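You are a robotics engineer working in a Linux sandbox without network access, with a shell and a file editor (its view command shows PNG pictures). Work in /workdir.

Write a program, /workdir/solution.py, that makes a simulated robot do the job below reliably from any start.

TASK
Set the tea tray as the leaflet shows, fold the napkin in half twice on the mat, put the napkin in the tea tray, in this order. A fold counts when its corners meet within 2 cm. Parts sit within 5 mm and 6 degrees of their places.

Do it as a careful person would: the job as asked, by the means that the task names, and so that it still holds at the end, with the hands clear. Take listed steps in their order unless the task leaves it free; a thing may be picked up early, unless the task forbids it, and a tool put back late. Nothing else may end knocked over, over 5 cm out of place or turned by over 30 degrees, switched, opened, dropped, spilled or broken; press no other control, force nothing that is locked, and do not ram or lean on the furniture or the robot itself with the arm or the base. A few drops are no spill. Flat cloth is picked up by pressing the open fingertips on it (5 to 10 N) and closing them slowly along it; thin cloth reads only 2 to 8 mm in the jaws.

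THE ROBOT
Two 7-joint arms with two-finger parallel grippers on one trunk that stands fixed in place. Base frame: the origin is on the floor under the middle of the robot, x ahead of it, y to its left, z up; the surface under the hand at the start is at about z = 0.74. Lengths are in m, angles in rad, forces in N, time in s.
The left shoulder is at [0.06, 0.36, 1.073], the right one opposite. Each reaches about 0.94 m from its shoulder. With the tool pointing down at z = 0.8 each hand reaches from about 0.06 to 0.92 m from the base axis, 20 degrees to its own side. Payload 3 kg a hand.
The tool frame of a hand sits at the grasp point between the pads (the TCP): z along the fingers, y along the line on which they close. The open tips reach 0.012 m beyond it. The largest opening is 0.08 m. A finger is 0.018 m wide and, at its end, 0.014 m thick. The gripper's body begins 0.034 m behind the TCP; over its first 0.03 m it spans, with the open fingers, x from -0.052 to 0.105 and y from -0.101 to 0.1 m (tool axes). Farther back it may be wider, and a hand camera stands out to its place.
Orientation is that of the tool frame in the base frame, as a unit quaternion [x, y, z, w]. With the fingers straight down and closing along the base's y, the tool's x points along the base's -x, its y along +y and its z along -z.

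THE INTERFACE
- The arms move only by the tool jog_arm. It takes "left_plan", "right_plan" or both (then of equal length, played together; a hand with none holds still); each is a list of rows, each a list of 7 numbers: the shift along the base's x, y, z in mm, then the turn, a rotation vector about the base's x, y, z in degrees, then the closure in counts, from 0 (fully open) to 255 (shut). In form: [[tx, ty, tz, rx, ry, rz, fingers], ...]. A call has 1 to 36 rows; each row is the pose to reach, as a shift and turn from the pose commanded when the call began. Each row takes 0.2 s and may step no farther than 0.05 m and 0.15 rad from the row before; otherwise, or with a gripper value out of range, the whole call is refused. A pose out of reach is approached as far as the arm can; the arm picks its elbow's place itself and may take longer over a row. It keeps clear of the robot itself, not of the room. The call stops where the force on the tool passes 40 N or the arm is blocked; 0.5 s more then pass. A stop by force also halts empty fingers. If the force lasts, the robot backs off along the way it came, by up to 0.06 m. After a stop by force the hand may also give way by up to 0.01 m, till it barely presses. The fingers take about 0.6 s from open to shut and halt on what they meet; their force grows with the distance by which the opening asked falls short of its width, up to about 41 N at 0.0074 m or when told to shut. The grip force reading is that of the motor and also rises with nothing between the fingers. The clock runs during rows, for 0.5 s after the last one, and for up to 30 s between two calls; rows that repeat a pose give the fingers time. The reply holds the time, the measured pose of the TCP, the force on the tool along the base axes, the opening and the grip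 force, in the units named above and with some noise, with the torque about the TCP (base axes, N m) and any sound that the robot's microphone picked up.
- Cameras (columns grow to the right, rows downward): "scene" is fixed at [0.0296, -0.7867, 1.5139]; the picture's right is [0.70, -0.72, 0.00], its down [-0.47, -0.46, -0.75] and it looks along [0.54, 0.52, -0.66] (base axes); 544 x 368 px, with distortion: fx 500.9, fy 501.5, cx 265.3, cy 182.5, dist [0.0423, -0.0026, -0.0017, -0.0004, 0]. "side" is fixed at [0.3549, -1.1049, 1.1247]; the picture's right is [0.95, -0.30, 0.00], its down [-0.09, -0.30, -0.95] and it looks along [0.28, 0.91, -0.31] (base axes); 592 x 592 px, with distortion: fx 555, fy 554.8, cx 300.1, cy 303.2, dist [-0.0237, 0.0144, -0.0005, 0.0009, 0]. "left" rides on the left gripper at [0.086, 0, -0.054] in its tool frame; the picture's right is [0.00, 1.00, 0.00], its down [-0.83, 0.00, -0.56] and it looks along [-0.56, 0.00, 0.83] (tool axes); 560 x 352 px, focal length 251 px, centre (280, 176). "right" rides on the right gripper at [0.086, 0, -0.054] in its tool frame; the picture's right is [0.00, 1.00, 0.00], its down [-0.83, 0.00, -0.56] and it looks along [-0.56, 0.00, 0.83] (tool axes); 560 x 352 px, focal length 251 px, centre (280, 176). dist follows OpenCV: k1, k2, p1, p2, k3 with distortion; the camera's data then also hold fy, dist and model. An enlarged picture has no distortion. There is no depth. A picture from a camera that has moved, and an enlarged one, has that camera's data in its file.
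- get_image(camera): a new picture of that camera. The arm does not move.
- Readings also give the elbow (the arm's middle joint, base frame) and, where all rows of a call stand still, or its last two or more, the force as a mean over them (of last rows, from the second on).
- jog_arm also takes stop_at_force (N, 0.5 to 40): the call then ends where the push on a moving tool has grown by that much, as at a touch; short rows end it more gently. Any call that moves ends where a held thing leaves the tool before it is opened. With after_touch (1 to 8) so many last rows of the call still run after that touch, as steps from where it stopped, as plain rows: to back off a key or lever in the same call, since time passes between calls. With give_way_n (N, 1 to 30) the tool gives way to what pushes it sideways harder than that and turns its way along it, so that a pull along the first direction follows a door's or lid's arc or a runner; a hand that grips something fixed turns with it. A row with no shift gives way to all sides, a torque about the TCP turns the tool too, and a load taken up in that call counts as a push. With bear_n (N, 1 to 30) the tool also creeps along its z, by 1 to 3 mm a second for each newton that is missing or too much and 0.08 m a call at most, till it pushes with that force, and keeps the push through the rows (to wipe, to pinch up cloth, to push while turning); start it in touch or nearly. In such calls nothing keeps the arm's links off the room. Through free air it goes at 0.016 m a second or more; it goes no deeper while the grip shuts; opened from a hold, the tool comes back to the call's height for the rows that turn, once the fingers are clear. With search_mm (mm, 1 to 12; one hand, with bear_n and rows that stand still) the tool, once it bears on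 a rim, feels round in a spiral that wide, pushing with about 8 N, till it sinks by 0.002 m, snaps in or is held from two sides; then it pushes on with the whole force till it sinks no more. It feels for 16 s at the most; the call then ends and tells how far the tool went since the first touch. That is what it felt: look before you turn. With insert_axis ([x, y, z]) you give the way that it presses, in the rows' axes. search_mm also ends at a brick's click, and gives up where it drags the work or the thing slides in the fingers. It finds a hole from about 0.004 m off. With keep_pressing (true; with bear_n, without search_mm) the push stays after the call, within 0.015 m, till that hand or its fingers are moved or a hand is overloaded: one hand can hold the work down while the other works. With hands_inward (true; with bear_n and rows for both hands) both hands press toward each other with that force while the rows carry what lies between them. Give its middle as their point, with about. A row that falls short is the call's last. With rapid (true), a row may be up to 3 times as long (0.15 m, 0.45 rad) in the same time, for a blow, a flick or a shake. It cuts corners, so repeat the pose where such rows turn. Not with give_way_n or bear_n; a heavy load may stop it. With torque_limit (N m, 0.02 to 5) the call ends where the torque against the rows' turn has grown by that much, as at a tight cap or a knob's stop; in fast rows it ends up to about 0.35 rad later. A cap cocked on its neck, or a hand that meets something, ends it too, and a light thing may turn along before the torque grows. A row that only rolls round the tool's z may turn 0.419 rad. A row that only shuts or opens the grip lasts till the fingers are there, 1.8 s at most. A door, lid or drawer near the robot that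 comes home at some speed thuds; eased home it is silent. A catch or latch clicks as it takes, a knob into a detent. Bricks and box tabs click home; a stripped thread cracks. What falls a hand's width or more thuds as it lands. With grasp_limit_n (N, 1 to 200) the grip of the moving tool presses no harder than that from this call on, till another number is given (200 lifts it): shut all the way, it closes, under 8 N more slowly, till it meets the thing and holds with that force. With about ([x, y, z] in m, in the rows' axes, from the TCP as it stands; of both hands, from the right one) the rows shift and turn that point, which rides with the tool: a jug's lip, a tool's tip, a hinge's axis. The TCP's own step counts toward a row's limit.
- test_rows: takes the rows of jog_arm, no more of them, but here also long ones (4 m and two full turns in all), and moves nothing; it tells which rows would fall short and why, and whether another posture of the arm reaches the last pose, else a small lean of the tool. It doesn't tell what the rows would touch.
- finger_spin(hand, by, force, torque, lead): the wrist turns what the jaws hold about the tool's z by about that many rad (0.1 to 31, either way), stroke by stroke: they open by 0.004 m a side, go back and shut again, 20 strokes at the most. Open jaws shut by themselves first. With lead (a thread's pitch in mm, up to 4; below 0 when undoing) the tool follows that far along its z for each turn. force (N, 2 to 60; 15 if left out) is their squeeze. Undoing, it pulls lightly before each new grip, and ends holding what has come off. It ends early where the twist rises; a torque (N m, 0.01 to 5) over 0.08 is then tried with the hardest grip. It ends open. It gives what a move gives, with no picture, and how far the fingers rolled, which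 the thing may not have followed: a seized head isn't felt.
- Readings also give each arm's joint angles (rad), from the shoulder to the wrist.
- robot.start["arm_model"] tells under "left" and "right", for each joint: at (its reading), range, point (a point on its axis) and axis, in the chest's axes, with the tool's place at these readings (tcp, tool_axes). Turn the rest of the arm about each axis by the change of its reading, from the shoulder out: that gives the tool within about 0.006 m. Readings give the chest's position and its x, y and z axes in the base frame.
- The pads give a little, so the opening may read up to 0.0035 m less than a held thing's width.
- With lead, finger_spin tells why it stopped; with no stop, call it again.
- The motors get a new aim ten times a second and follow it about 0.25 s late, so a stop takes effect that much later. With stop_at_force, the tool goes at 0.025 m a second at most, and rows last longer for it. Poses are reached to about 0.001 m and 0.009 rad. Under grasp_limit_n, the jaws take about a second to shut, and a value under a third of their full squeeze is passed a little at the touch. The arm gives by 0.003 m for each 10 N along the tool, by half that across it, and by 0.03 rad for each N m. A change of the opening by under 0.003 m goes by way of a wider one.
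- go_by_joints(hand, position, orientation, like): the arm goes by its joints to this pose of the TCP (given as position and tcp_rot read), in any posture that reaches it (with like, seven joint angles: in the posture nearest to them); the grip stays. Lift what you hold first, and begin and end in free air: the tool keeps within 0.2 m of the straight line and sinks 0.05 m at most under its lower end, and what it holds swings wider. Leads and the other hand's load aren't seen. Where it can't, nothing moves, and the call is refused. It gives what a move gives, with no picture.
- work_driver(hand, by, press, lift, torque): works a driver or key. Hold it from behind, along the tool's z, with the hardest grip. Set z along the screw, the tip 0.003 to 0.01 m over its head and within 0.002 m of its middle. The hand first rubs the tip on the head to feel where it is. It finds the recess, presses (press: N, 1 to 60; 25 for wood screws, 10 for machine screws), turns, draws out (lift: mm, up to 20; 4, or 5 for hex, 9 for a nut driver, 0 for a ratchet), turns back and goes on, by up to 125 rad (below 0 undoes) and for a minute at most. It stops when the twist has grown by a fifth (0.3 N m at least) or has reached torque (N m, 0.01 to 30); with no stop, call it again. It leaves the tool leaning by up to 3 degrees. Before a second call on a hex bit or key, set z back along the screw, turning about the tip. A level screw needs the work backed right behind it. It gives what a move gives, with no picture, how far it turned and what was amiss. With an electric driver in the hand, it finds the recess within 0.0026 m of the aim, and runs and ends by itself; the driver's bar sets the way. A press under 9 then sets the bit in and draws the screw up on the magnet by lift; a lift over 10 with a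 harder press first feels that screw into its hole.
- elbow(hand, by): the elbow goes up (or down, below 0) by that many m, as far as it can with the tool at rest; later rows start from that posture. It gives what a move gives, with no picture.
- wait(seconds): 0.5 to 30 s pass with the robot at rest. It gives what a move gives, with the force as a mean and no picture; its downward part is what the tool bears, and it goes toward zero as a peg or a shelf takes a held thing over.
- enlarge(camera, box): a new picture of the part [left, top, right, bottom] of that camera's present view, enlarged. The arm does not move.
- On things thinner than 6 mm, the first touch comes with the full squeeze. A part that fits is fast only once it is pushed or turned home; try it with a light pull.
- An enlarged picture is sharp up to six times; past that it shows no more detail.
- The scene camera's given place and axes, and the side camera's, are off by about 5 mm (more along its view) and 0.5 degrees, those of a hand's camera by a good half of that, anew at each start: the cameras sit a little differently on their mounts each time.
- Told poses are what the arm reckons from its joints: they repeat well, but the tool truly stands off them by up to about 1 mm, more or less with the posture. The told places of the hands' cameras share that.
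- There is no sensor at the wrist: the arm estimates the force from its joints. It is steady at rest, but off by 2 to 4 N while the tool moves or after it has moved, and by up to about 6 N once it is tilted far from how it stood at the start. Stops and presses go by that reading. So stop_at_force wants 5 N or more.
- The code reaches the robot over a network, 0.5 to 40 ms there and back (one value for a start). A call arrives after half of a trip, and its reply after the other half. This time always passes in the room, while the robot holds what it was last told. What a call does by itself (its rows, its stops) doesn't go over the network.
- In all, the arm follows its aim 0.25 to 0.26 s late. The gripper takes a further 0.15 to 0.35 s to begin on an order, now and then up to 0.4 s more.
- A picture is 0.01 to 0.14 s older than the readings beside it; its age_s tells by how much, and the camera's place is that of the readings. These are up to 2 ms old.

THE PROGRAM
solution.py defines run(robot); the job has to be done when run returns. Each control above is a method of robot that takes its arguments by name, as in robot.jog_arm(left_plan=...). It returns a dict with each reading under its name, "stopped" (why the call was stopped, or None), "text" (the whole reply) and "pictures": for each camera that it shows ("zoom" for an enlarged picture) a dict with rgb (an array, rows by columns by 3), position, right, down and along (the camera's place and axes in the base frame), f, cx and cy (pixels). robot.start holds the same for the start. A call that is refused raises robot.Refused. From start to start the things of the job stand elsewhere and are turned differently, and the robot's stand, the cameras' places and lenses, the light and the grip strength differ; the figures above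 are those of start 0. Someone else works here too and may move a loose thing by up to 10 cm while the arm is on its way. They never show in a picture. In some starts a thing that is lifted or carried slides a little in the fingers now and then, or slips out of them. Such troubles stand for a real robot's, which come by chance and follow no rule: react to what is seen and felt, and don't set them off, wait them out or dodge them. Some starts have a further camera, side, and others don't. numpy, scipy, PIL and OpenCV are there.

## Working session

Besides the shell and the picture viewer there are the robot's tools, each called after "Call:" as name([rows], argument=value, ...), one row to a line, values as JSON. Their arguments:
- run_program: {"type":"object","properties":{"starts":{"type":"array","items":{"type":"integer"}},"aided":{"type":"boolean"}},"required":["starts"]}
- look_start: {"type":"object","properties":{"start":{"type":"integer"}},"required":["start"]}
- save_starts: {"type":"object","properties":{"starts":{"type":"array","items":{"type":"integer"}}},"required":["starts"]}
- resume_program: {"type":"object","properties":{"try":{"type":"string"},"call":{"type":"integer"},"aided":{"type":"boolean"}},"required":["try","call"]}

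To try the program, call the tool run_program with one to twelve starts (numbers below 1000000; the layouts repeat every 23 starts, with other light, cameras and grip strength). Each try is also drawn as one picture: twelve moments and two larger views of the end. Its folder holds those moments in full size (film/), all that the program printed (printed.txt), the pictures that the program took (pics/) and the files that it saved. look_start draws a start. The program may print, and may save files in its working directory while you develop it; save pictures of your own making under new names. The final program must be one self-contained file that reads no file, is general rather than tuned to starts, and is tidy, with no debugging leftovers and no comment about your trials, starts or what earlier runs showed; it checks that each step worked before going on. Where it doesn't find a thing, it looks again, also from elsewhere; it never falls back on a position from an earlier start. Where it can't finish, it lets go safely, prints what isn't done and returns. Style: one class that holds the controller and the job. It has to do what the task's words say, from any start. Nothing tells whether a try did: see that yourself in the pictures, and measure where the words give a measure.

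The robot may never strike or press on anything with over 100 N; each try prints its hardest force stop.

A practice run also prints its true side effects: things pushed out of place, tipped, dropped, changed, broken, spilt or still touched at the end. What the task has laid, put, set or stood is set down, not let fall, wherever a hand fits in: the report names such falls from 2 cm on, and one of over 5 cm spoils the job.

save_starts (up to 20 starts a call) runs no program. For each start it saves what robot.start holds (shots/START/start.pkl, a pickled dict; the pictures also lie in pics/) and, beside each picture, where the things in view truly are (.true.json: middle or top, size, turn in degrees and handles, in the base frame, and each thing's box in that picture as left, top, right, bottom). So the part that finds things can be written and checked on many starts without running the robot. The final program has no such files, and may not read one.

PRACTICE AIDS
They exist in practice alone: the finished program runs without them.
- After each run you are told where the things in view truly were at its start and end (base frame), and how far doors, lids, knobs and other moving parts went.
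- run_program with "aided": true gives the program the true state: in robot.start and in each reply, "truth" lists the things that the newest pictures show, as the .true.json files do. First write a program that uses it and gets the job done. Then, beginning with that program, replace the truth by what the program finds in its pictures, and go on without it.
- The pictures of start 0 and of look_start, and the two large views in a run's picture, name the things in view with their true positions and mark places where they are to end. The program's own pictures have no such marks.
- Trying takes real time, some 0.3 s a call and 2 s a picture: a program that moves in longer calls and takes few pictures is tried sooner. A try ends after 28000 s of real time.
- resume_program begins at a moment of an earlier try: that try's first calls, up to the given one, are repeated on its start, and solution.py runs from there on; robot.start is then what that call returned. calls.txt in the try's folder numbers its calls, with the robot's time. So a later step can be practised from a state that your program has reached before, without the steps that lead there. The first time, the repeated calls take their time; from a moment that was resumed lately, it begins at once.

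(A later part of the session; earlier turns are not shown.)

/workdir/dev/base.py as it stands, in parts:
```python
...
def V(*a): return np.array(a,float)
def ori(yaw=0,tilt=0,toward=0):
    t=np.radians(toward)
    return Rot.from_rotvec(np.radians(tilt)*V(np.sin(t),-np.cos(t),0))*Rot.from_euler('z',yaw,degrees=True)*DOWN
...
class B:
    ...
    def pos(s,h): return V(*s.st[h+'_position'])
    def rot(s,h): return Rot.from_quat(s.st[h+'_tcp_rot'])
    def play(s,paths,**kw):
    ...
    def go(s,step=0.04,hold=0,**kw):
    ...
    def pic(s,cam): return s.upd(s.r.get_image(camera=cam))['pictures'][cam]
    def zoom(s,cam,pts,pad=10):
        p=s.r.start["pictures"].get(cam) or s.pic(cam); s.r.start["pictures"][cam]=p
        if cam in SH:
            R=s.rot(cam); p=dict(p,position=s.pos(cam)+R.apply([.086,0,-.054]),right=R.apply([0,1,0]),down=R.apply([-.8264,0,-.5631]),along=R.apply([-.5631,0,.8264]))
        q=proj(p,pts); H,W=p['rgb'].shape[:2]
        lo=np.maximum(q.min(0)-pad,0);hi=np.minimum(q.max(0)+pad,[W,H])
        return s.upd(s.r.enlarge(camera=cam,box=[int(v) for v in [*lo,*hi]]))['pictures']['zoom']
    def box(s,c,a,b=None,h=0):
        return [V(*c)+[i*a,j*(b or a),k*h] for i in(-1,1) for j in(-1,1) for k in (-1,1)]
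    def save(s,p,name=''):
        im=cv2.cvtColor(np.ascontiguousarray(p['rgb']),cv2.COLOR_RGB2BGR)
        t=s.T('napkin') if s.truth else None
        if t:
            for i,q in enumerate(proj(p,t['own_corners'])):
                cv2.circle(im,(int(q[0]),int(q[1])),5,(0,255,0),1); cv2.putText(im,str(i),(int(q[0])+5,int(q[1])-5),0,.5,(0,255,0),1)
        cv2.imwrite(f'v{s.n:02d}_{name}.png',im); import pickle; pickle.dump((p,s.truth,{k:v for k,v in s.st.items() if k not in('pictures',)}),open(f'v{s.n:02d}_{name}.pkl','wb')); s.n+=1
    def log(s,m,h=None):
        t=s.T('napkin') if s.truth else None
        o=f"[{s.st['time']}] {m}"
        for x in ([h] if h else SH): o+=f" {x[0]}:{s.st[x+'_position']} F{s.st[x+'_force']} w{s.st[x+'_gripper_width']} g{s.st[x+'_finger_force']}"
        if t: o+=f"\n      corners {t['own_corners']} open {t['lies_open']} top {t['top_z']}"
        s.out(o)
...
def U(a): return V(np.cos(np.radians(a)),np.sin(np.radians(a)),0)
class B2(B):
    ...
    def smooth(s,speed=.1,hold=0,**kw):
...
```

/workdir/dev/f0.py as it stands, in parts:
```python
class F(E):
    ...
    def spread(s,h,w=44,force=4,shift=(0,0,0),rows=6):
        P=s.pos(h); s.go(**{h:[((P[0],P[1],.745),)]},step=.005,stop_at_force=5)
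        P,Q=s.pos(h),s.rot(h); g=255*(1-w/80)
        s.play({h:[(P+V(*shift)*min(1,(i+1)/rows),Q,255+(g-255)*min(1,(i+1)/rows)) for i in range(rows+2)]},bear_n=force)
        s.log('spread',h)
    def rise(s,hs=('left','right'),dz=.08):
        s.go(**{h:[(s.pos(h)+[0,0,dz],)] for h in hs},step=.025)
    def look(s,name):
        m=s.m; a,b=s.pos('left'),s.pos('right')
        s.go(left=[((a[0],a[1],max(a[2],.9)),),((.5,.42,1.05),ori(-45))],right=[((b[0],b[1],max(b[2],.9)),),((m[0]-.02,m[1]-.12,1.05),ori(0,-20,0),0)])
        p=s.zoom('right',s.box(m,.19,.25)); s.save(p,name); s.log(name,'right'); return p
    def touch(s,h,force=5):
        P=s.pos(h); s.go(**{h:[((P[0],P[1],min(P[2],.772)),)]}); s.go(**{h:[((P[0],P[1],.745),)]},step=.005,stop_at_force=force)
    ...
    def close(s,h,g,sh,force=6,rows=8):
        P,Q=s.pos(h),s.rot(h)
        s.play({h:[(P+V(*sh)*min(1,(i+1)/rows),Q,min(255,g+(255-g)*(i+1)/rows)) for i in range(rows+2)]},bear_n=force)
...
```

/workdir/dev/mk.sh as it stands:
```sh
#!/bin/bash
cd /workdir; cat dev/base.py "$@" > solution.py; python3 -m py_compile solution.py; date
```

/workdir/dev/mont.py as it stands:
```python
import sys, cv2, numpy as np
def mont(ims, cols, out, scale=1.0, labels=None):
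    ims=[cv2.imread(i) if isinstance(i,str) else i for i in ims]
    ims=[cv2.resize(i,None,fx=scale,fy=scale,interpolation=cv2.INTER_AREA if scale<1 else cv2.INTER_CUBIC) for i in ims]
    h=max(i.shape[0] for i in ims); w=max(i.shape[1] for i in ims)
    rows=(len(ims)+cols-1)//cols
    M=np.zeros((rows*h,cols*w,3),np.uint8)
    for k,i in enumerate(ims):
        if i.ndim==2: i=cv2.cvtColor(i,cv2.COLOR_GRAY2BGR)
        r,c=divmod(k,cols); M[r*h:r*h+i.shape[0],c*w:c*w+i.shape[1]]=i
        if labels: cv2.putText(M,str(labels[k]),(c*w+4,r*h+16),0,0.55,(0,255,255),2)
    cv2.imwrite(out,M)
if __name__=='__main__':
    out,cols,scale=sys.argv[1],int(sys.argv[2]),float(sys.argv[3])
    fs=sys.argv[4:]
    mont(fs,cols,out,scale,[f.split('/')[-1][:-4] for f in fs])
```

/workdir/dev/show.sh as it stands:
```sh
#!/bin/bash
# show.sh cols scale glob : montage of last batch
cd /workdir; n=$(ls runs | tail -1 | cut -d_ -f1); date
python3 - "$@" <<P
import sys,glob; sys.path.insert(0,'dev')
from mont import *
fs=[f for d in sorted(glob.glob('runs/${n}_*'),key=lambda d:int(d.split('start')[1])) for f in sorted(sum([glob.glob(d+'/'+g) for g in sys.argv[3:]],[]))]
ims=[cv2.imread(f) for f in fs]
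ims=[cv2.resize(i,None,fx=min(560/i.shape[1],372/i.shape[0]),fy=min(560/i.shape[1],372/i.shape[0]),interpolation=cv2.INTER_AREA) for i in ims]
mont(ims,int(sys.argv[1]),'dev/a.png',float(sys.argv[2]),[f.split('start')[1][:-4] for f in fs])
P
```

```bash
cd /workdir && cat runs/032_start9/log.txt; dev/show.sh 3 1.0 'v*.png'
```

```text
  stopped: stopped in row 5 (right hand): the force on the tool changed
[322.6] pinched r:[0.489, 0.0992, 0.7578] F[-0.2, 0.6, 5.4] w0.0027 g22.2
      corners [[0.461, 0.075, 0.759], [0.489, 0.098, 0.762], [0.474, 0.082, 0.743], [0.463, 0.079, 0.744]] open 0.24 top 0.785
[327.9] hang r:[0.5577, 0.1696, 0.9949] F[-0.7, -0.5, -1.3] w0.0027 g22.0
      corners [[0.532, 0.142, 0.995], [0.558, 0.169, 0.999], [0.476, 0.147, 0.752], [0.476, 0.136, 0.751]] open 0.12 top 1.022
[334.1] hang2 r:[0.4141, -0.2916, 0.9893] F[-1.9, -0.1, 0.2] w0.0027 g22.2
      corners [[0.449, -0.309, 0.99], [0.414, -0.291, 0.994], [0.302, -0.265, 0.741], [0.305, -0.273, 0.741]] open 0.15 top 1.011
[339.7] landed r:[0.6283, -0.4009, 0.7681] F[-1.7, 0.0, 0.1] w0.0027 g22.5
      corners [[0.661, -0.421, 0.768], [0.628, -0.401, 0.773], [0.358, -0.319, 0.749], [0.363, -0.325, 0.747]] open 0.34 top 0.792
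[348.4] tray r:[0.4986, -0.3599, 1.0004] F[-1.1, 1.0, -0.4] w0.08 g0.1
      corners [[0.664, -0.423, 0.747], [0.65, -0.403, 0.774], [0.358, -0.319, 0.749], [0.363, -0.325, 0.747]] open 0.35 top 0.785
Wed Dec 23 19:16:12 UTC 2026
```

View /workdir/dev/a.png

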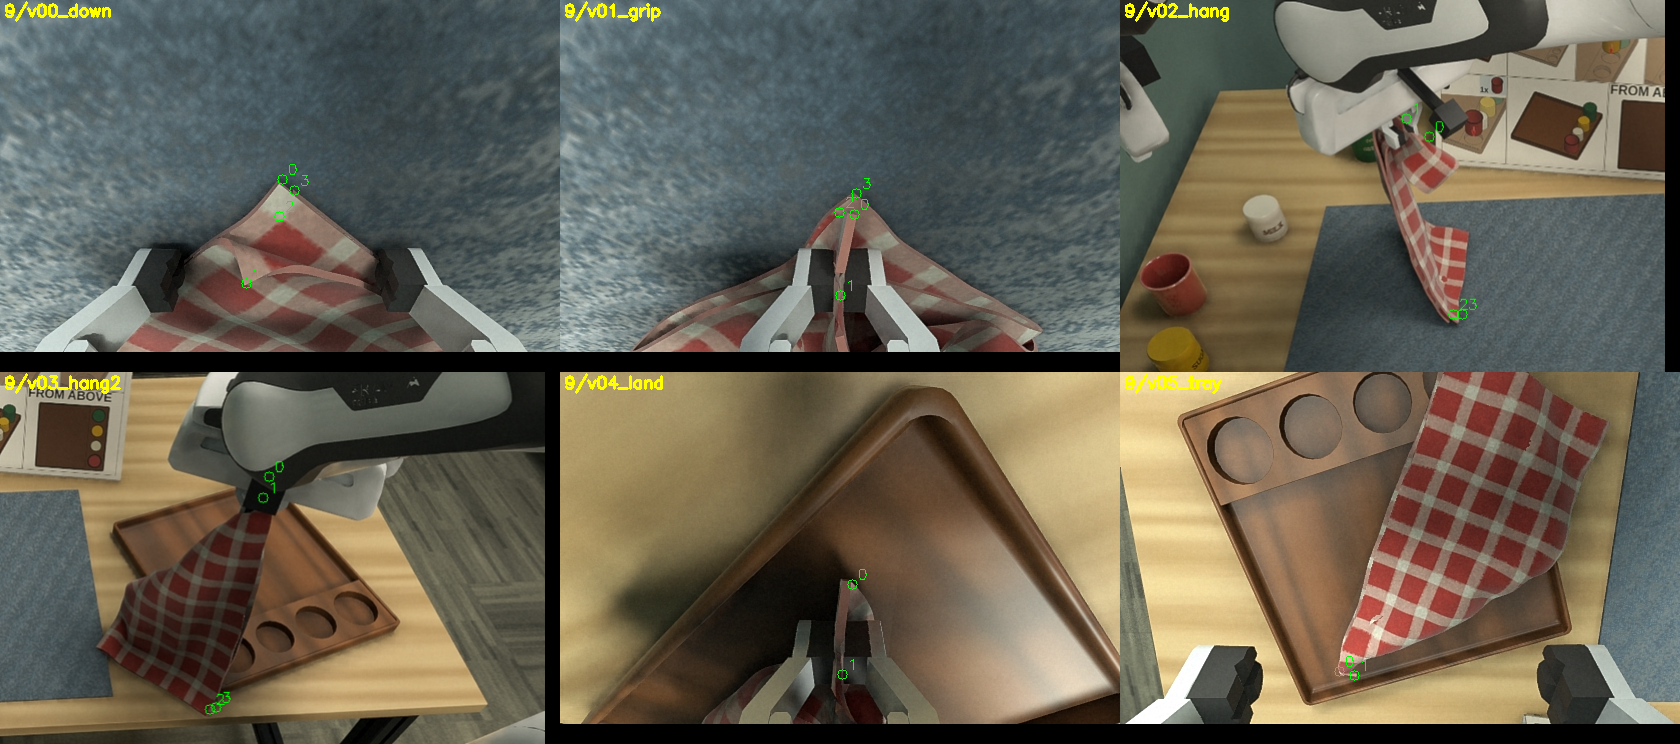

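```bash
cd /workdir && cat runs/026_start9/log.txt; tail -32 runs/026_start9/solution.py; tail -2 runs/026_start9/calls.txt; python3 dev/mont.py dev/a.png 4 0.6 runs/026_start9/v*.png
```

```text
  stopped: stopped in row 5 (left hand): the force on the tool changed by as much as was asked; the c
[317.6] slid l:[0.6051, 0.1274, 0.7579] F[2.5, 2.3, 3.9] w0.0059 g0.1 r:[0.5004, -0.299, 0.999] F[-2.2, -0.7, -0.9] w0.08 g0.0
      corners [[0.46, 0.107, 0.746], [0.483, 0.114, 0.761], [0.454, 0.109, 0.744], [0.439, 0.11, 0.744]] open 0.26 top 0.77
[0.01, -0.05, -0.06]
[322.4] slid r:[0.4997, -0.0269, 1.0508] F[-0.2, 1.7, -0.7] w0.08 g0.1
      corners [[0.46, 0.107, 0.746], [0.483, 0.114, 0.761], [0.454, 0.109, 0.744], [0.439, 0.11, 0.744]] open 0.27 top 0.77
  stopped: stopped in row 5 (left hand): the force on the tool changed by as much as was asked; the c
[-0.06, 0.08, 0.12] [1.2, 0.6, 1.2]
[332.7] pinched l:[0.5364, 0.2082, 0.7573] F[0.2, 2.4, 5.3] w0.0038 g22.1
      corners [[0.47, 0.094, 0.744], [0.496, 0.107, 0.761], [0.454, 0.106, 0.744], [0.448, 0.096, 0.745]] open 0.22 top 0.781
[339.5] hang l:[0.5337, 0.1273, 0.9269] F[1.5, 0.1, -1.8] w0.0035 g22.2
      corners [[0.465, 0.093, 0.795], [0.497, 0.095, 0.811], [0.45, 0.122, 0.777], [0.452, 0.116, 0.774]] open 0.07 top 0.95
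[343.3] landed l:[0.5356, 0.2582, 0.7686] F[1.9, -0.9, 0.5] w0.0037 g21.5
      corners [[0.475, 0.139, 0.744], [0.51, 0.148, 0.759], [0.445, 0.169, 0.744], [0.451, 0.149, 0.744]] open 0.2 top 0.792
[351.5] moved r:[0.5001, -0.0238, 1.0499] F[0.1, -0.6, 2.1] w0.08 g0.1
      corners [[0.475, 0.14, 0.744], [0.505, 0.148, 0.758], [0.445, 0.168, 0.744], [0.45, 0.148, 0.744]] open 0.23 top 0.779
        m=s.m; a,b=s.pos('left'),s.pos('right')
        s.go(left=[((a[0],a[1],max(a[2],.9)),),((.5,.42,1.05),ori(-45))],right=[((b[0],b[1],max(b[2],.9)),),((m[0]-.02,m[1]-.12,1.05),ori(0,-20,0),0)])
        p=s.zoom('right',s.box(m,.19,.25)); s.save(p,name); s.log(name,'right'); return p
    def touch(s,h,force=5):
        P=s.pos(h); s.go(**{h:[((P[0],P[1],min(P[2],.772)),)]}); s.go(**{h:[((P[0],P[1],.745),)]},step=.005,stop_at_force=force)
    def slide(s,L,R,force=4,g=200):
        A={h:a for h,a in (('left',L),('right',R)) if a}
        s.go(**{h:[((a[0][0],a[0][1],max(.86,s.pos(h)[2])),a[1],g),((a[0][0],a[0][1],.80),)] for h,a in A.items()})
        for h in A: s.touch(h)
        s.play({h:[(s.pos(h)+V(*a[2])*min(1,i/8),s.rot(h),g) for i in range(1,10)] for h,a in A.items()},bear_n=force)
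        s.log('slid'); s.rise(tuple(A))
    def close(s,h,g,sh,force=6,rows=8):
        P,Q=s.pos(h),s.rot(h)
        s.play({h:[(P+V(*sh)*min(1,(i+1)/rows),Q,min(255,g+(255-g)*(i+1)/rows)) for i in range(rows+2)]},bear_n=force)
def roll(R,deg,toward):
    t=np.radians(toward); return Rot.from_rotvec(np.radians(deg)*V(np.sin(t),-np.cos(t),0))*R
def run(robot):
    s=F(robot); m=s.m
    s.go(right=[((.5,-.3,1.0),ori(45))],left=[((.6,.2,.95),ori(8))])
    s.slide(((.628,.146),ori(8),(-.024,-.018,0)),None,g=235)
    s.out(s.st['left_torque'])
    s.look('slid')
    s.go(right=[((.5,-.3,1.0),ori(45))],left=[((.6,.3,.95),ori(0))])
    w=76; g=255*(1-w/80); R=roll(ori(0),2,-90)
    s.go(left=[((.535,.28+.004-w/2000,.8),R,g)]); s.touch('left',6); s.out(s.st['left_torque'],s.st['left_force'])
    s.close('left',g,(0,-w/2000,0),7,10); s.log('pinched','left'); s.save(s.pic('left'),'pinch')
    y=s.pos('left')[1]
    s.go(right=[((.52,-.2,.92),ori(90,55,90))])
    s.smooth(left=[((.535,y-.03,.85),ori(0)),((.535,y-.08,.93),)],speed=.07,hold=3); s.log('hang','left'); s.save(s.zoom('scene',s.box([.535,y-.08,.85],.1,.1,.1)),'hang'); s.save(s.zoom('right',s.box([.535,y-.08,.85],.1,.1,.1)),'hang')
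    s.smooth(left=[((.535,y-.04,.87),),((.535,y+.05,.768),)],speed=.07); s.log('landed','left')
    P=s.pos('left'); s.play({'left':[(P+[0,.038*i/8,0],ori(0),255-30*i) for i in range(1,9)]})
    s.rise(('left',)); s.look('moved')
165 351.5 s jog_arm
166 351.5 s enlarge
```

View /workdir/dev/a.png

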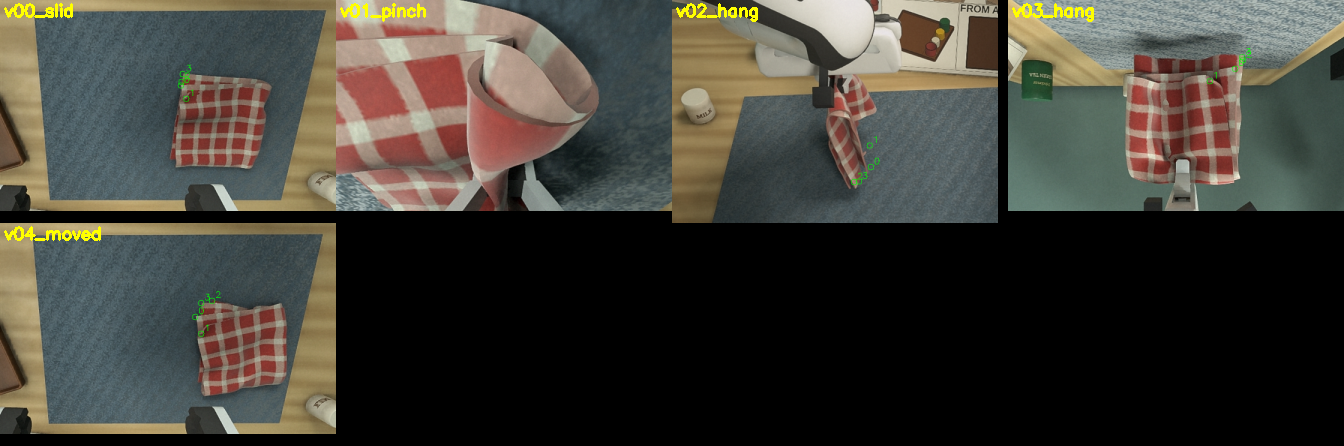

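```bash
cd /workdir && tail -20 runs/029_start9/calls.txt | tr '\n' ';'; cat > dev/t1.py <<'P'
def run(robot):
    s=F(robot); m=s.m; h='left'; o='right'
    s.pic('right')
    s.play({o:[(s.pos(o)+[0,.002*i,0],s.rot(o),255-i*20) for i in range(1,7)]})
    s.go(right=[(s.pos(o)+[-.02,0,.06],),((.42,-.1,.95),ori(90))])
    s.log('one',h)
    P=s.pos(h); d=U(45)
    s.smooth(left=[(P+[0,0,.04],),(P-.06*d+[0,0,.16],),(P-.12*d+[0,0,.25],ori(-180))],speed=.07,hold=4)
    s.log('hang',h); s.save(s.zoom('scene',s.box(s.pos(h)-[0,0,.1],.13,.13,.13)),'hang')
    Q=s.pos(h); s.go(right=[((Q[0],Q[1]-.3,.92),ori(90,55,90))]); s.save(s.zoom('right',s.box(Q-[0,0,.12],.13,.13,.13)),'hang')
    s.go(right=[((.42,-.25,.95),ori(90))])
    s.smooth(left=[(P-.26*d+[0,0,.25],)],hold=3)
    s.smooth(left=[(P-.24*d+[0,0,.20],),(P-.19*d+[0,0,.17],),(P-.04*d+[0,0,.03],),(P,)],speed=.07)
    s.log('landed',h); s.save(s.pic(h),'land')
    s.play({h:[(s.pos(h),s.rot(h),255-i*20) for i in range(1,7)]})
    s.rise((h,))
    s.go(left=[((.6,.35,.95),ori(-90))])
    s.look('moved')
P
dev/mk.sh dev/f0.py dev/t1.py
```

```text
123 272.0 s enlarge;124 279.3 s jog_arm;125 280.4 s jog_arm;126 281.2 s jog_arm;127 282.8 s jog_arm;128 283.5 s jog_arm;129 285.0 s jog_arm;130 285.0 s get_image;131 291.0 s jog_arm;132 291.0 s get_image;133 296.3 s jog_arm;134 296.3 s get_image;135 301.5 s jog_arm;136 301.5 s get_image;137 303.2 s jog_arm;138 304.6 s jog_arm;139 307.7 s jog_arm;140 311.0 s jog_arm;141 311.1 s get_image;142 311.1 s enlarge;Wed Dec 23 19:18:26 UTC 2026
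```

Call:
resume_program(try="029_start9", call=136, aided=true)

```text
start 9: the program ran to its end; ended at 337 s after 17 calls; force stops 0; side effects: none; picture: runs/033_start9/film.png
truly, at the start (base frame, m): tea tray middle [0.512, -0.371, 0.751], turned -162.0 degrees; tea caddy middle [0.826, 0.295, 0.776], turned -46.0 degrees; sugar tin middle [0.432, 0.463, 0.767], turned 3.0 degrees; milk powder tin middle [0.66, 0.414, 0.765], turned -51.0 degrees; enamel cup middle [0.539, 0.498, 0.771], turned 101.0 degrees; napkin middle [0.502, 0.113, 0.76], its own corners [[0.448, 0.207, 0.744], [0.479, 0.094, 0.744], [0.543, -0.033, 0.744], [0.547, 0.193, 0.744]], 31% lying open; mat top [0.52, 0.095, 0.743], turned -90.0 degrees; tea tray top [0.548, -0.36, 0.746], turned -162.0 degrees; tea tray leaflet middle [0.849, -0.033, 0.873], turned -99.0 degrees
truly, at the end (base frame, m): tea tray middle [0.512, -0.371, 0.751], turned -162.0 degrees; tea caddy middle [0.826, 0.295, 0.776], turned -46.0 degrees; sugar tin middle [0.432, 0.463, 0.767], turned 3.0 degrees; milk powder tin middle [0.66, 0.414, 0.765], turned -51.0 degrees; enamel cup middle [0.539, 0.498, 0.771], turned 101.0 degrees; napkin middle [0.542, 0.153, 0.756], its own corners [[0.49, 0.054, 0.744], [0.469, 0.094, 0.755], [0.486, 0.082, 0.744], [0.488, 0.056, 0.744]], 23% lying open; mat top [0.52, 0.095, 0.743], turned -90.0 degrees; tea tray top [0.548, -0.36, 0.746], turned -162.0 degrees; tea tray leaflet middle [0.849, -0.033, 0.873], turned -99.0 degrees
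```

```bash
cd /workdir && cat runs/033_start9/log.txt; cat > dev/t1.py <<'P'
def run(robot):
    s=F(robot); m=s.m; h='right'; o='left'
    s.pic('right')
    s.play({o:[(s.pos(o)+[0,.002*i,0],s.rot(o),255-i*20) for i in range(1,7)]})
    s.go(left=[(s.pos(o)+[.02,0,.06],),((.6,.45,.95),ori(-90))])
    s.log('one',h)
    P=s.pos(h); d=U(135)
    s.smooth(right=[(P+[0,0,.04],),(P-.06*d+[0,0,.16],),(P-.12*d+[0,0,.25],ori(180))],speed=.07,hold=4)
    s.log('hang',h); s.save(s.zoom('scene',s.box(s.pos(h)-[0,0,.1],.13,.13,.13)),'hang')
    Q=s.pos(h); s.go(left=[((Q[0],Q[1]+.3,.92),ori(-90,55,-90))]); s.save(s.zoom('left',s.box(Q-[0,0,.12],.13,.13,.13)),'hang')
    s.go(left=[((.6,.45,.95),ori(-90))])
    s.smooth(right=[(P-.26*d+[0,0,.25],)],hold=3)
    s.smooth(right=[(P-.24*d+[0,0,.20],),(P-.19*d+[0,0,.17],),(P-.04*d+[0,0,.03],),(P,)],speed=.07)
    s.log('landed',h); s.save(s.pic(h),'land')
    s.play({h:[(s.pos(h),s.rot(h),255-i*20) for i in range(1,7)]})
    s.rise((h,))
    s.go(right=[((.45,.05,.95),ori(90))])
    s.look('moved')
P
dev/mk.sh dev/f0.py dev/t1.py
```

```text
[306.8] one l:[0.6155, 0.2274, 0.7702] F[1.2, 1.3, -0.5] w0.0019 g22.2
      corners [[0.461, 0.071, 0.746], [0.485, 0.082, 0.761], [0.473, 0.081, 0.744], [0.461, 0.077, 0.744]] open 0.25 top 0.774
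[312.6] hang l:[0.5313, 0.1433, 1.02] F[-0.1, 0.5, -0.8] w0.0018 g22.0
      corners [[0.508, 0.108, 0.788], [0.478, 0.107, 0.828], [0.5, 0.115, 0.806], [0.502, 0.109, 0.786]] open 0.11 top 1.019
[326.1] landed l:[0.6148, 0.2271, 0.7711] F[-0.2, -1.3, -0.2] w0.0019 g22.1
      corners [[0.491, 0.054, 0.744], [0.471, 0.095, 0.755], [0.486, 0.083, 0.744], [0.489, 0.057, 0.744]] open 0.23 top 0.774
[337.1] moved r:[0.4998, -0.0243, 1.0503] F[0.0, -0.5, 0.1] w0.08 g0.1
      corners [[0.49, 0.054, 0.744], [0.469, 0.094, 0.755], [0.486, 0.082, 0.744], [0.488, 0.056, 0.744]] open 0.23 top 0.774
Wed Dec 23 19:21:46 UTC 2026
```

Call:
resume_program(try="029_start9", call=136, aided=true)

```text
start 9: the program ran to its end; ended at 334 s after 18 calls; force stops 0; side effects: none; picture: runs/034_start9/film.png
truly, at the start (base frame, m): tea tray middle [0.512, -0.371, 0.751], turned -162.0 degrees; tea caddy middle [0.826, 0.295, 0.776], turned -46.0 degrees; sugar tin middle [0.432, 0.463, 0.767], turned 3.0 degrees; milk powder tin middle [0.66, 0.414, 0.765], turned -51.0 degrees; enamel cup middle [0.539, 0.498, 0.771], turned 101.0 degrees; napkin middle [0.502, 0.113, 0.76], its own corners [[0.448, 0.207, 0.744], [0.479, 0.094, 0.744], [0.543, -0.033, 0.744], [0.547, 0.193, 0.744]], 31% lying open; mat top [0.52, 0.095, 0.743], turned -90.0 degrees; tea tray top [0.548, -0.36, 0.746], turned -162.0 degrees; tea tray leaflet middle [0.849, -0.033, 0.873], turned -99.0 degrees
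truly, at the end (base frame, m): tea tray middle [0.512, -0.371, 0.751], turned -162.0 degrees; tea caddy middle [0.826, 0.295, 0.776], turned -46.0 degrees; sugar tin middle [0.432, 0.463, 0.767], turned 3.0 degrees; milk powder tin middle [0.66, 0.414, 0.765], turned -51.0 degrees; enamel cup middle [0.539, 0.498, 0.771], turned 101.0 degrees; napkin middle [0.54, 0.157, 0.749], its own corners [[0.489, 0.119, 0.744], [0.482, 0.076, 0.762], [0.493, 0.146, 0.744], [0.49, 0.126, 0.744]], 25% lying open; mat top [0.52, 0.095, 0.743], turned -90.0 degrees; tea tray top [0.548, -0.36, 0.746], turned -162.0 degrees; tea tray leaflet middle [0.849, -0.033, 0.873], turned -99.0 degrees
```

```bash
cd /workdir && cat runs/034_start9/log.txt; python3 dev/mont.py dev/a.png 4 0.75 runs/033_start9/v*.png runs/034_start9/v*.png
```

```text
[306.6] one r:[0.4624, 0.2219, 0.7703] F[-1.1, 0.3, -0.8] w0.0037 g21.7
      corners [[0.462, 0.07, 0.745], [0.487, 0.082, 0.761], [0.474, 0.081, 0.744], [0.462, 0.077, 0.744]] open 0.25 top 0.772
[312.3] hang r:[0.5471, 0.1366, 1.0203] F[-1.5, -0.4, 0.8] w0.0037 g21.1
      corners [[0.477, 0.151, 0.868], [0.51, 0.118, 0.869], [0.493, 0.177, 0.871], [0.49, 0.178, 0.87]] open 0.09 top 1.021
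  stopped: stopped in row 6 (left hand): the arm was blocked; the commanded pose is now the measured one
[324.5] landed r:[0.4628, 0.2215, 0.7706] F[-0.9, 0.3, 1.3] w0.0037 g21.9
      corners [[0.489, 0.119, 0.744], [0.481, 0.077, 0.763], [0.493, 0.146, 0.744], [0.49, 0.126, 0.744]] open 0.25 top 0.771
[334.2] moved r:[0.4997, -0.0244, 1.0495] F[0.1, -0.6, 1.3] w0.0798 g0.1
      corners [[0.489, 0.119, 0.744], [0.482, 0.076, 0.762], [0.493, 0.146, 0.744], [0.49, 0.126, 0.744]] open 0.25 top 0.769
```

View /workdir/dev/a.png

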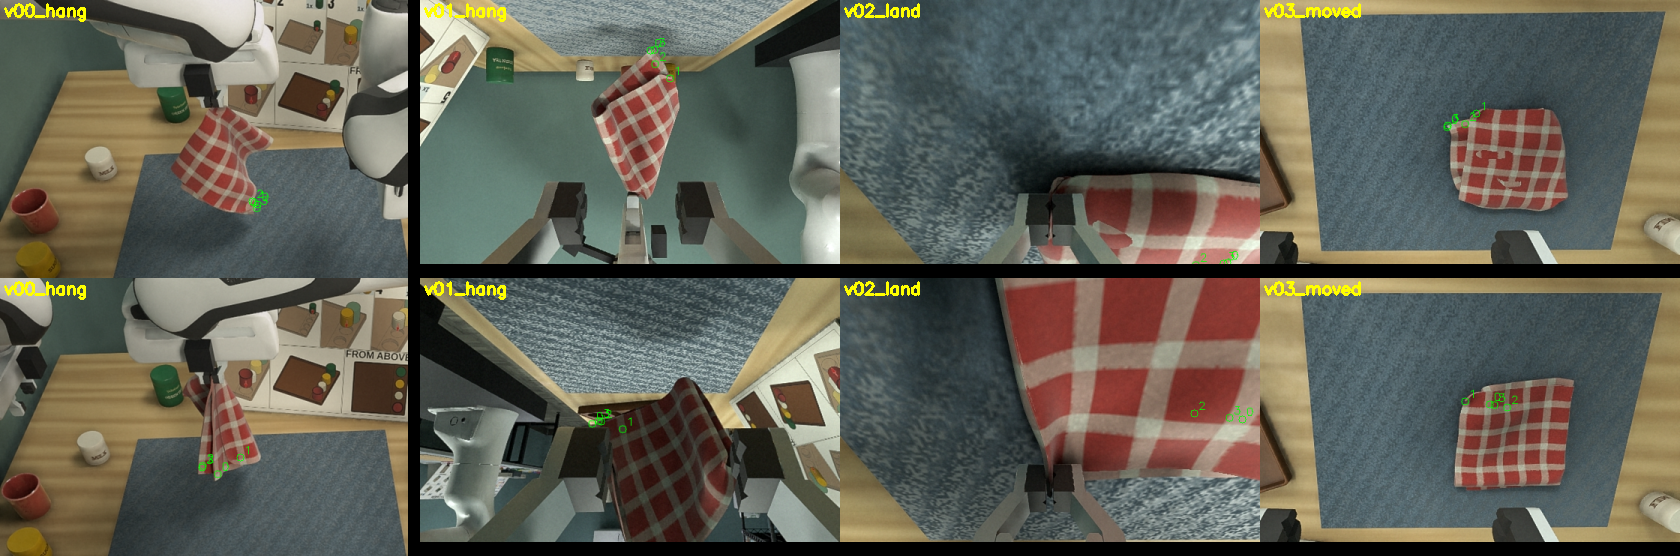

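```bash
cd /workdir && cat > dev/t0.py <<'P'
def carry(s,h,c,a,inset,w,force=6,yaw=None):
    g=255*(1-w/80); q=V(*c,0)+inset*U(a); R=ori(a if yaw is None else yaw)
    s.go(**{h:[((q[0],q[1],.95),R,g),((q[0],q[1],.78),)]})
    s.touch(h,force); s.save(s.pic(h),'down'); s.log('down',h)
    s.close(h,g,(0,0,0),force=force,rows=10)
    s.log('pinched',h); s.save(s.pic(h),'grip')
    P=s.pos(h); d=-U(a)
    s.smooth(**{h:[(P+[0,0,.04],),(P-.06*d+[0,0,.16],),(P-.12*d+[0,0,.25],)]},speed=.07,hold=4)
    s.log('hang',h); s.save(s.zoom('scene',s.box(s.pos(h)-[0,0,.1],.13,.13,.13)),'hang')
    s.smooth(**{h:[(P-.26*d+[0,0,.25],)]},hold=3)
    s.smooth(**{h:[(P-.24*d+[0,0,.19],),(P-.19*d+[0,0,.16],),(P-.04*d+[0,0,.03],),(P+[0,0,.008],)]},speed=.07)
    s.log('landed',h); s.save(s.pic(h),'land')
    s.play({h:[(s.pos(h),s.rot(h),255-i*25) for i in range(1,8)]})
    s.rise((h,))
P
cat > dev/t1.py <<'P'
def run(robot):
    s=F(robot); m=s.m
    s.pic('right'); s.go(right=[((.45,-.3,1.0),ori(45))])
    carry(s,'left',(.626,.25),-134,.04,72,yaw=46)
    s.look('moved')
P
dev/mk.sh dev/f0.py dev/t0.py dev/t1.py
```

```text
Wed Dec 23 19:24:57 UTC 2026
```

Call:
resume_program(try="029_start9", call=142, aided=true)

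```text
start 9: the program ran to its end; ended at 353 s after 19 calls; force stops 0; side effects: none; picture: runs/035_start9/film.png
truly, at the start (base frame, m): tea tray middle [0.512, -0.371, 0.751], turned -162.0 degrees; tea caddy middle [0.826, 0.295, 0.776], turned -46.0 degrees; sugar tin middle [0.432, 0.463, 0.767], turned 3.0 degrees; milk powder tin middle [0.66, 0.414, 0.765], turned -51.0 degrees; enamel cup middle [0.539, 0.498, 0.771], turned 101.0 degrees; napkin middle [0.502, 0.113, 0.76], its own corners [[0.448, 0.207, 0.744], [0.479, 0.094, 0.744], [0.543, -0.033, 0.744], [0.547, 0.193, 0.744]], 31% lying open; mat top [0.52, 0.095, 0.743], turned -90.0 degrees; tea tray top [0.548, -0.36, 0.746], turned -162.0 degrees; tea tray leaflet middle [0.849, -0.033, 0.873], turned -99.0 degrees
truly, at the end (base frame, m): tea tray middle [0.512, -0.371, 0.751], turned -162.0 degrees; tea caddy middle [0.826, 0.295, 0.776], turned -46.0 degrees; sugar tin middle [0.432, 0.463, 0.767], turned 3.0 degrees; milk powder tin middle [0.66, 0.414, 0.765], turned -51.0 degrees; enamel cup middle [0.539, 0.498, 0.771], turned 101.0 degrees; napkin middle [0.555, 0.152, 0.759], its own corners [[0.496, 0.053, 0.745], [0.507, 0.086, 0.761], [0.498, 0.067, 0.744], [0.502, 0.065, 0.744]], 19% lying open; mat top [0.52, 0.095, 0.743], turned -90.0 degrees; tea tray top [0.548, -0.36, 0.746], turned -162.0 degrees; tea tray leaflet middle [0.849, -0.033, 0.873], turned -99.0 degrees
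```

```bash
cd /workdir && cat runs/035_start9/log.txt; cat > dev/t1.py <<'P'
def run(robot):
    s=F(robot); m=s.m
    s.pic('right'); s.go(right=[((.45,-.3,1.0),ori(45))])
    carry(s,'left',(.462,.071),46,.026,80,force=9)
    s.look('moved')
P
dev/mk.sh dev/f0.py dev/t0.py dev/t1.py
```

```text
  stopped: stopped in row 5 (left hand): the force on the tool changed 
[319.7] down l:[0.5982, 0.2211, 0.7581] F[1.0, 0.5, 0.1] w0.0717 g0.1
      corners [[0.461, 0.073, 0.745], [0.484, 0.091, 0.76], [0.474, 0.082, 0.744], [0.462, 0.077, 0.744]] open 0.26 top 0.769
[330.2] pinched l:[0.5986, 0.2216, 0.7567] F[-0.6, 1.7, 5.8] w0.0066 g3.0
      corners [[0.472, 0.079, 0.746], [0.496, 0.097, 0.76], [0.474, 0.086, 0.744], [0.472, 0.083, 0.745]] open 0.21 top 0.782
[336.0] hang l:[0.515, 0.1353, 1.0038] F[0.7, 0.8, -1.9] w0.0034 g21.8
      corners [[0.469, 0.063, 0.839], [0.47, 0.053, 0.87], [0.472, 0.068, 0.837], [0.468, 0.075, 0.845]] open 0.11 top 1.024
[344.9] landed l:[0.5986, 0.221, 0.7648] F[-0.9, 0.3, 0.3] w0.0034 g22.4
      corners [[0.496, 0.054, 0.745], [0.507, 0.088, 0.762], [0.498, 0.068, 0.744], [0.502, 0.066, 0.744]] open 0.18 top 0.795
[353.0] moved r:[0.4995, -0.025, 1.0502] F[0.3, -1.6, 1.9] w0.08 g0.1
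      corners [[0.496, 0.053, 0.745], [0.507, 0.086, 0.761], [0.498, 0.067, 0.744], [0.502, 0.065, 0.744]] open 0.19 top 0.794
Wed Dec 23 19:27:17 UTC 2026
```

Call:
resume_program(try="029_start9", call=142, aided=true)

```text
start 9: the program ran to its end; ended at 344 s after 19 calls; force stops 2, the hardest at 40 N; side effects: none; picture: runs/036_start9/film.png
truly, at the start (base frame, m): tea tray middle [0.512, -0.371, 0.751], turned -162.0 degrees; tea caddy middle [0.826, 0.295, 0.776], turned -46.0 degrees; sugar tin middle [0.432, 0.463, 0.767], turned 3.0 degrees; milk powder tin middle [0.66, 0.414, 0.765], turned -51.0 degrees; enamel cup middle [0.539, 0.498, 0.771], turned 101.0 degrees; napkin middle [0.502, 0.113, 0.76], its own corners [[0.448, 0.207, 0.744], [0.479, 0.094, 0.744], [0.543, -0.033, 0.744], [0.547, 0.193, 0.744]], 31% lying open; mat top [0.52, 0.095, 0.743], turned -90.0 degrees; tea tray top [0.548, -0.36, 0.746], turned -162.0 degrees; tea tray leaflet middle [0.849, -0.033, 0.873], turned -99.0 degrees
truly, at the end (base frame, m): tea tray middle [0.512, -0.371, 0.751], turned -162.0 degrees; tea caddy middle [0.826, 0.295, 0.776], turned -46.0 degrees; sugar tin middle [0.432, 0.463, 0.767], turned 3.0 degrees; milk powder tin middle [0.66, 0.414, 0.765], turned -51.0 degrees; enamel cup middle [0.539, 0.498, 0.771], turned 101.0 degrees; napkin middle [0.562, 0.191, 0.76], its own corners [[0.463, 0.082, 0.756], [0.471, 0.147, 0.758], [0.572, 0.191, 0.744], [0.484, 0.092, 0.743]], 25% lying open; mat top [0.52, 0.095, 0.743], turned -90.0 degrees; tea tray top [0.548, -0.36, 0.746], turned -162.0 degrees; tea tray leaflet middle [0.849, -0.033, 0.873], turned -99.0 degrees
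```

```bash
cd /workdir && cat runs/036_start9/log.txt; python3 dev/mont.py dev/a.png 5 0.65 runs/035_start9/v*.png runs/036_start9/v*.png
```

```text
  stopped: stopped in row 6 (left hand): the force on the tool passed its limit at 40 N (the readings are from after the stop); the commanded pose is now the measured one
[319.8] down l:[0.4805, 0.0889, 0.7552] F[0.3, 0.6, -0.8] w0.0798 g0.0
      corners [[0.462, 0.071, 0.745], [0.486, 0.083, 0.761], [0.474, 0.082, 0.744], [0.462, 0.077, 0.744]] open 0.26 top 0.767
  stopped: stopped in row 4 (left hand): the force on the tool passed its limit at 40 N (the readings are from after the stop); the commanded pose is now the measured one
[321.8] pinched l:[0.4807, 0.0891, 0.7556] F[-0.1, 2.3, 1.1] w0.0482 g1.1
      corners [[0.461, 0.079, 0.752], [0.484, 0.087, 0.765], [0.474, 0.082, 0.744], [0.465, 0.081, 0.744]] open 0.25 top 0.767
[327.5] hang l:[0.5655, 0.1744, 1.0052] F[0.0, 0.7, -1.7] w0.0026 g8.3
      corners [[0.555, 0.163, 1.002], [0.566, 0.209, 0.997], [0.492, 0.102, 0.747], [0.56, 0.169, 0.987]] open 0.14 top 1.01
[336.4] landed l:[0.4812, 0.0883, 0.7651] F[1.7, 1.4, 3.5] w0.0026 g8.4
      corners [[0.47, 0.077, 0.762], [0.475, 0.141, 0.756], [0.572, 0.191, 0.744], [0.484, 0.092, 0.743]] open 0.25 top 0.809
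[344.4] moved r:[0.4992, -0.025, 1.05] F[-0.5, -0.7, 1.6] w0.08 g0.1
      corners [[0.463, 0.082, 0.756], [0.471, 0.147, 0.758], [0.572, 0.191, 0.744], [0.484, 0.092, 0.743]] open 0.25 top 0.809
```

View /workdir/dev/a.png

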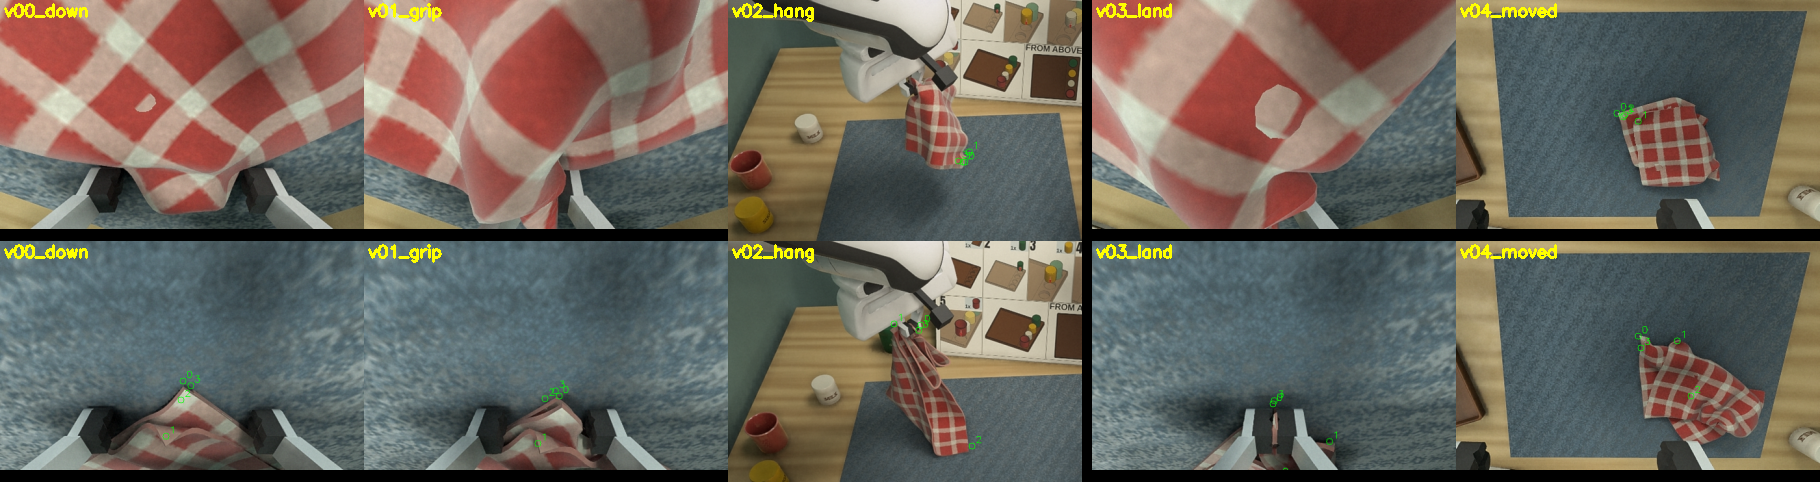

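```bash
cd /workdir && cat > dev/t0.py <<'P'
def carry(s,h,c,a,inset,w,force=6,yaw=None,sh=0,spread=False):
    g=255*(1-w/80); q=V(*c,0)+inset*U(a); R=ori(a if yaw is None else yaw)
    s.go(**{h:[((q[0],q[1],.95),R,g),((q[0],q[1],.78),)]})
    s.touch(h,force); s.save(s.pic(h),'down'); s.log('down',h)
    s.close(h,g,sh*U(a),force=force,rows=7)
    s.log('pinched',h); s.save(s.pic(h),'grip')
    P=s.pos(h); d=-U(a)
    s.smooth(**{h:[(P+[0,0,.04],),(P-.06*d+[0,0,.16],),(P-.12*d+[0,0,.25],)]},speed=.07,hold=4)
    s.log('hang',h); s.save(s.zoom('scene',s.box(s.pos(h)-[0,0,.1],.13,.13,.13)),'hang')
    s.smooth(**{h:[(P-.26*d+[0,0,.25],)]},hold=3)
    s.smooth(**{h:[(P-.25*d+[0,0,.20],),(P-.20*d+[0,0,.165],),(P-.04*d+[0,0,.03],),(P+[0,0,.008],)]},speed=.07)
    s.log('landed',h); s.save(s.pic(h),'land')
    if spread: s.spread(h,w,shift=-sh*U(a))
    else: s.play({h:[(s.pos(h),s.rot(h),255-i*25) for i in range(1,8)]})
    s.rise((h,))
P
cat > dev/t1.py <<'P'
def run(robot):
    s=F(robot); m=s.m
    s.pic('right'); s.go(right=[((.45,-.3,1.0),ori(45))])
    carry(s,'left',(.626,.25),-134,.032,50,yaw=-134,spread=True)
    s.look('moved')
P
dev/mk.sh dev/f0.py dev/t0.py dev/t1.py
```

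```text
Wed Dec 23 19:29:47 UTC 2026
```

Call:
resume_program(try="029_start9", call=142, aided=true)

```text
start 9: the program ran to its end; ended at 348 s after 20 calls; force stops 0; side effects: none; picture: runs/037_start9/film.png
truly, at the start (base frame, m): tea tray middle [0.512, -0.371, 0.751], turned -162.0 degrees; tea caddy middle [0.826, 0.295, 0.776], turned -46.0 degrees; sugar tin middle [0.432, 0.463, 0.767], turned 3.0 degrees; milk powder tin middle [0.66, 0.414, 0.765], turned -51.0 degrees; enamel cup middle [0.539, 0.498, 0.771], turned 101.0 degrees; napkin middle [0.502, 0.113, 0.76], its own corners [[0.448, 0.207, 0.744], [0.479, 0.094, 0.744], [0.543, -0.033, 0.744], [0.547, 0.193, 0.744]], 31% lying open; mat top [0.52, 0.095, 0.743], turned -90.0 degrees; tea tray top [0.548, -0.36, 0.746], turned -162.0 degrees; tea tray leaflet middle [0.849, -0.033, 0.873], turned -99.0 degrees
truly, at the end (base frame, m): tea tray middle [0.512, -0.371, 0.751], turned -162.0 degrees; tea caddy middle [0.826, 0.295, 0.776], turned -46.0 degrees; sugar tin middle [0.432, 0.463, 0.767], turned 3.0 degrees; milk powder tin middle [0.66, 0.414, 0.765], turned -51.0 degrees; enamel cup middle [0.539, 0.498, 0.771], turned 101.0 degrees; napkin middle [0.534, 0.16, 0.758], its own corners [[0.448, 0.082, 0.744], [0.474, 0.114, 0.764], [0.439, 0.144, 0.744], [0.433, 0.111, 0.744]], 23% lying open; mat top [0.52, 0.095, 0.743], turned -90.0 degrees; tea tray top [0.548, -0.36, 0.746], turned -162.0 degrees; tea tray leaflet middle [0.849, -0.033, 0.873], turned -99.0 degrees
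```

```bash
cd /workdir && cat runs/037_start9/log.txt; cat > dev/t1.py <<'P'
def run(robot):
    s=F(robot); m=s.m
    s.pic('right'); s.go(right=[((.45,-.3,1.0),ori(45))])
    carry(s,'left',(.626,.25),-134,.028,56,yaw=-44,sh=.028,spread=False)
    s.look('moved')
P
dev/mk.sh dev/f0.py dev/t0.py dev/t1.py
```

```text
  stopped: stopped in row 3 (left hand): the force on the tool changed 
[319.0] down l:[0.6042, 0.2275, 0.7688] F[0.8, -0.2, 2.6] w0.0498 g0.1
      corners [[0.463, 0.071, 0.745], [0.487, 0.085, 0.761], [0.474, 0.082, 0.744], [0.462, 0.077, 0.744]] open 0.26 top 0.767
[322.4] pinched l:[0.6047, 0.2273, 0.7619] F[-1.1, 2.6, 6.0] w0.0106 g21.1
      corners [[0.47, 0.074, 0.745], [0.497, 0.093, 0.761], [0.474, 0.084, 0.744], [0.465, 0.081, 0.745]] open 0.23 top 0.771
[328.1] hang l:[0.5212, 0.1407, 1.01] F[-0.6, 0.8, 0.1] w0.0099 g19.6
      corners [[0.501, 0.09, 0.796], [0.496, 0.076, 0.856], [0.478, 0.109, 0.796], [0.495, 0.098, 0.785]] open 0.11 top 1.014
[337.1] landed l:[0.6049, 0.2271, 0.7704] F[0.1, -2.7, 0.7] w0.0099 g19.8
      corners [[0.446, 0.079, 0.744], [0.471, 0.112, 0.766], [0.435, 0.139, 0.744], [0.43, 0.107, 0.744]] open 0.22 top 0.787
  stopped: stopped in row 5 (left hand): the force on the tool changed 
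[342.6] spread l:[0.6048, 0.2276, 0.7562] F[-0.1, 2.3, 3.7] w0.0494 g0.0
      corners [[0.448, 0.082, 0.744], [0.475, 0.114, 0.765], [0.439, 0.144, 0.744], [0.433, 0.111, 0.744]] open 0.23 top 0.783
[348.0] moved r:[0.5005, -0.0267, 1.0501] F[1.0, 0.2, 0.4] w0.08 g0.0
      corners [[0.448, 0.082, 0.744], [0.474, 0.114, 0.764], [0.439, 0.144, 0.744], [0.433, 0.111, 0.744]] open 0.23 top 0.784
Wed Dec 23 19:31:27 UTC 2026
```

Call:
resume_program(try="029_start9", call=142, aided=true)

```text
start 9: the program ran to its end; ended at 342 s after 19 calls; force stops 0; side effects: none; picture: runs/038_start9/film.png
truly, at the start (base frame, m): tea tray middle [0.512, -0.371, 0.751], turned -162.0 degrees; tea caddy middle [0.826, 0.295, 0.776], turned -46.0 degrees; sugar tin middle [0.432, 0.463, 0.767], turned 3.0 degrees; milk powder tin middle [0.66, 0.414, 0.765], turned -51.0 degrees; enamel cup middle [0.539, 0.498, 0.771], turned 101.0 degrees; napkin middle [0.502, 0.113, 0.76], its own corners [[0.448, 0.207, 0.744], [0.479, 0.094, 0.744], [0.543, -0.033, 0.744], [0.547, 0.193, 0.744]], 31% lying open; mat top [0.52, 0.095, 0.743], turned -90.0 degrees; tea tray top [0.548, -0.36, 0.746], turned -162.0 degrees; tea tray leaflet middle [0.849, -0.033, 0.873], turned -99.0 degrees
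truly, at the end (base frame, m): tea tray middle [0.512, -0.371, 0.751], turned -162.0 degrees; tea caddy middle [0.826, 0.295, 0.776], turned -46.0 degrees; sugar tin middle [0.432, 0.463, 0.767], turned 3.0 degrees; milk powder tin middle [0.66, 0.414, 0.765], turned -51.0 degrees; enamel cup middle [0.539, 0.498, 0.771], turned 101.0 degrees; napkin middle [0.529, 0.148, 0.754], its own corners [[0.503, 0.025, 0.744], [0.482, 0.07, 0.759], [0.448, 0.107, 0.746], [0.461, 0.098, 0.763]], 27% lying open; mat top [0.52, 0.095, 0.743], turned -90.0 degrees; tea tray top [0.548, -0.36, 0.746], turned -162.0 degrees; tea tray leaflet middle [0.849, -0.033, 0.873], turned -99.0 degrees
```

```bash
cd /workdir && cat runs/038_start9/log.txt; python3 dev/mont.py dev/a.png 5 0.65 runs/037_start9/v*.png runs/038_start9/v*.png
```

```text
  stopped: stopped in row 5 (left hand): the force on the tool changed 
[318.3] down l:[0.6074, 0.2298, 0.7579] F[1.1, -0.6, 1.5] w0.0557 g0.0
      corners [[0.462, 0.072, 0.745], [0.487, 0.084, 0.761], [0.474, 0.083, 0.744], [0.462, 0.079, 0.744]] open 0.25 top 0.765
[320.7] pinched l:[0.5887, 0.2102, 0.7578] F[2.0, 4.2, 6.4] w0.0035 g9.2
      corners [[0.46, 0.069, 0.746], [0.484, 0.085, 0.76], [0.473, 0.082, 0.744], [0.46, 0.077, 0.744]] open 0.24 top 0.767
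[326.5] hang l:[0.5044, 0.1237, 1.0044] F[0.7, 1.4, -2.5] w0.0029 g7.5
      corners [[0.513, 0.085, 0.786], [0.487, 0.089, 0.823], [0.478, 0.164, 0.802], [0.494, 0.131, 0.786]] open 0.11 top 1.013
[335.4] landed l:[0.5888, 0.2098, 0.7658] F[-0.1, -0.6, -1.3] w0.003 g7.9
      corners [[0.504, 0.027, 0.744], [0.487, 0.072, 0.76], [0.449, 0.107, 0.748], [0.461, 0.098, 0.764]] open 0.26 top 0.774
[342.2] moved r:[0.5, -0.0261, 1.0499] F[0.3, 0.7, 1.0] w0.08 g0.1
      corners [[0.503, 0.025, 0.744], [0.482, 0.07, 0.759], [0.448, 0.107, 0.746], [0.461, 0.098, 0.763]] open 0.27 top 0.77
```

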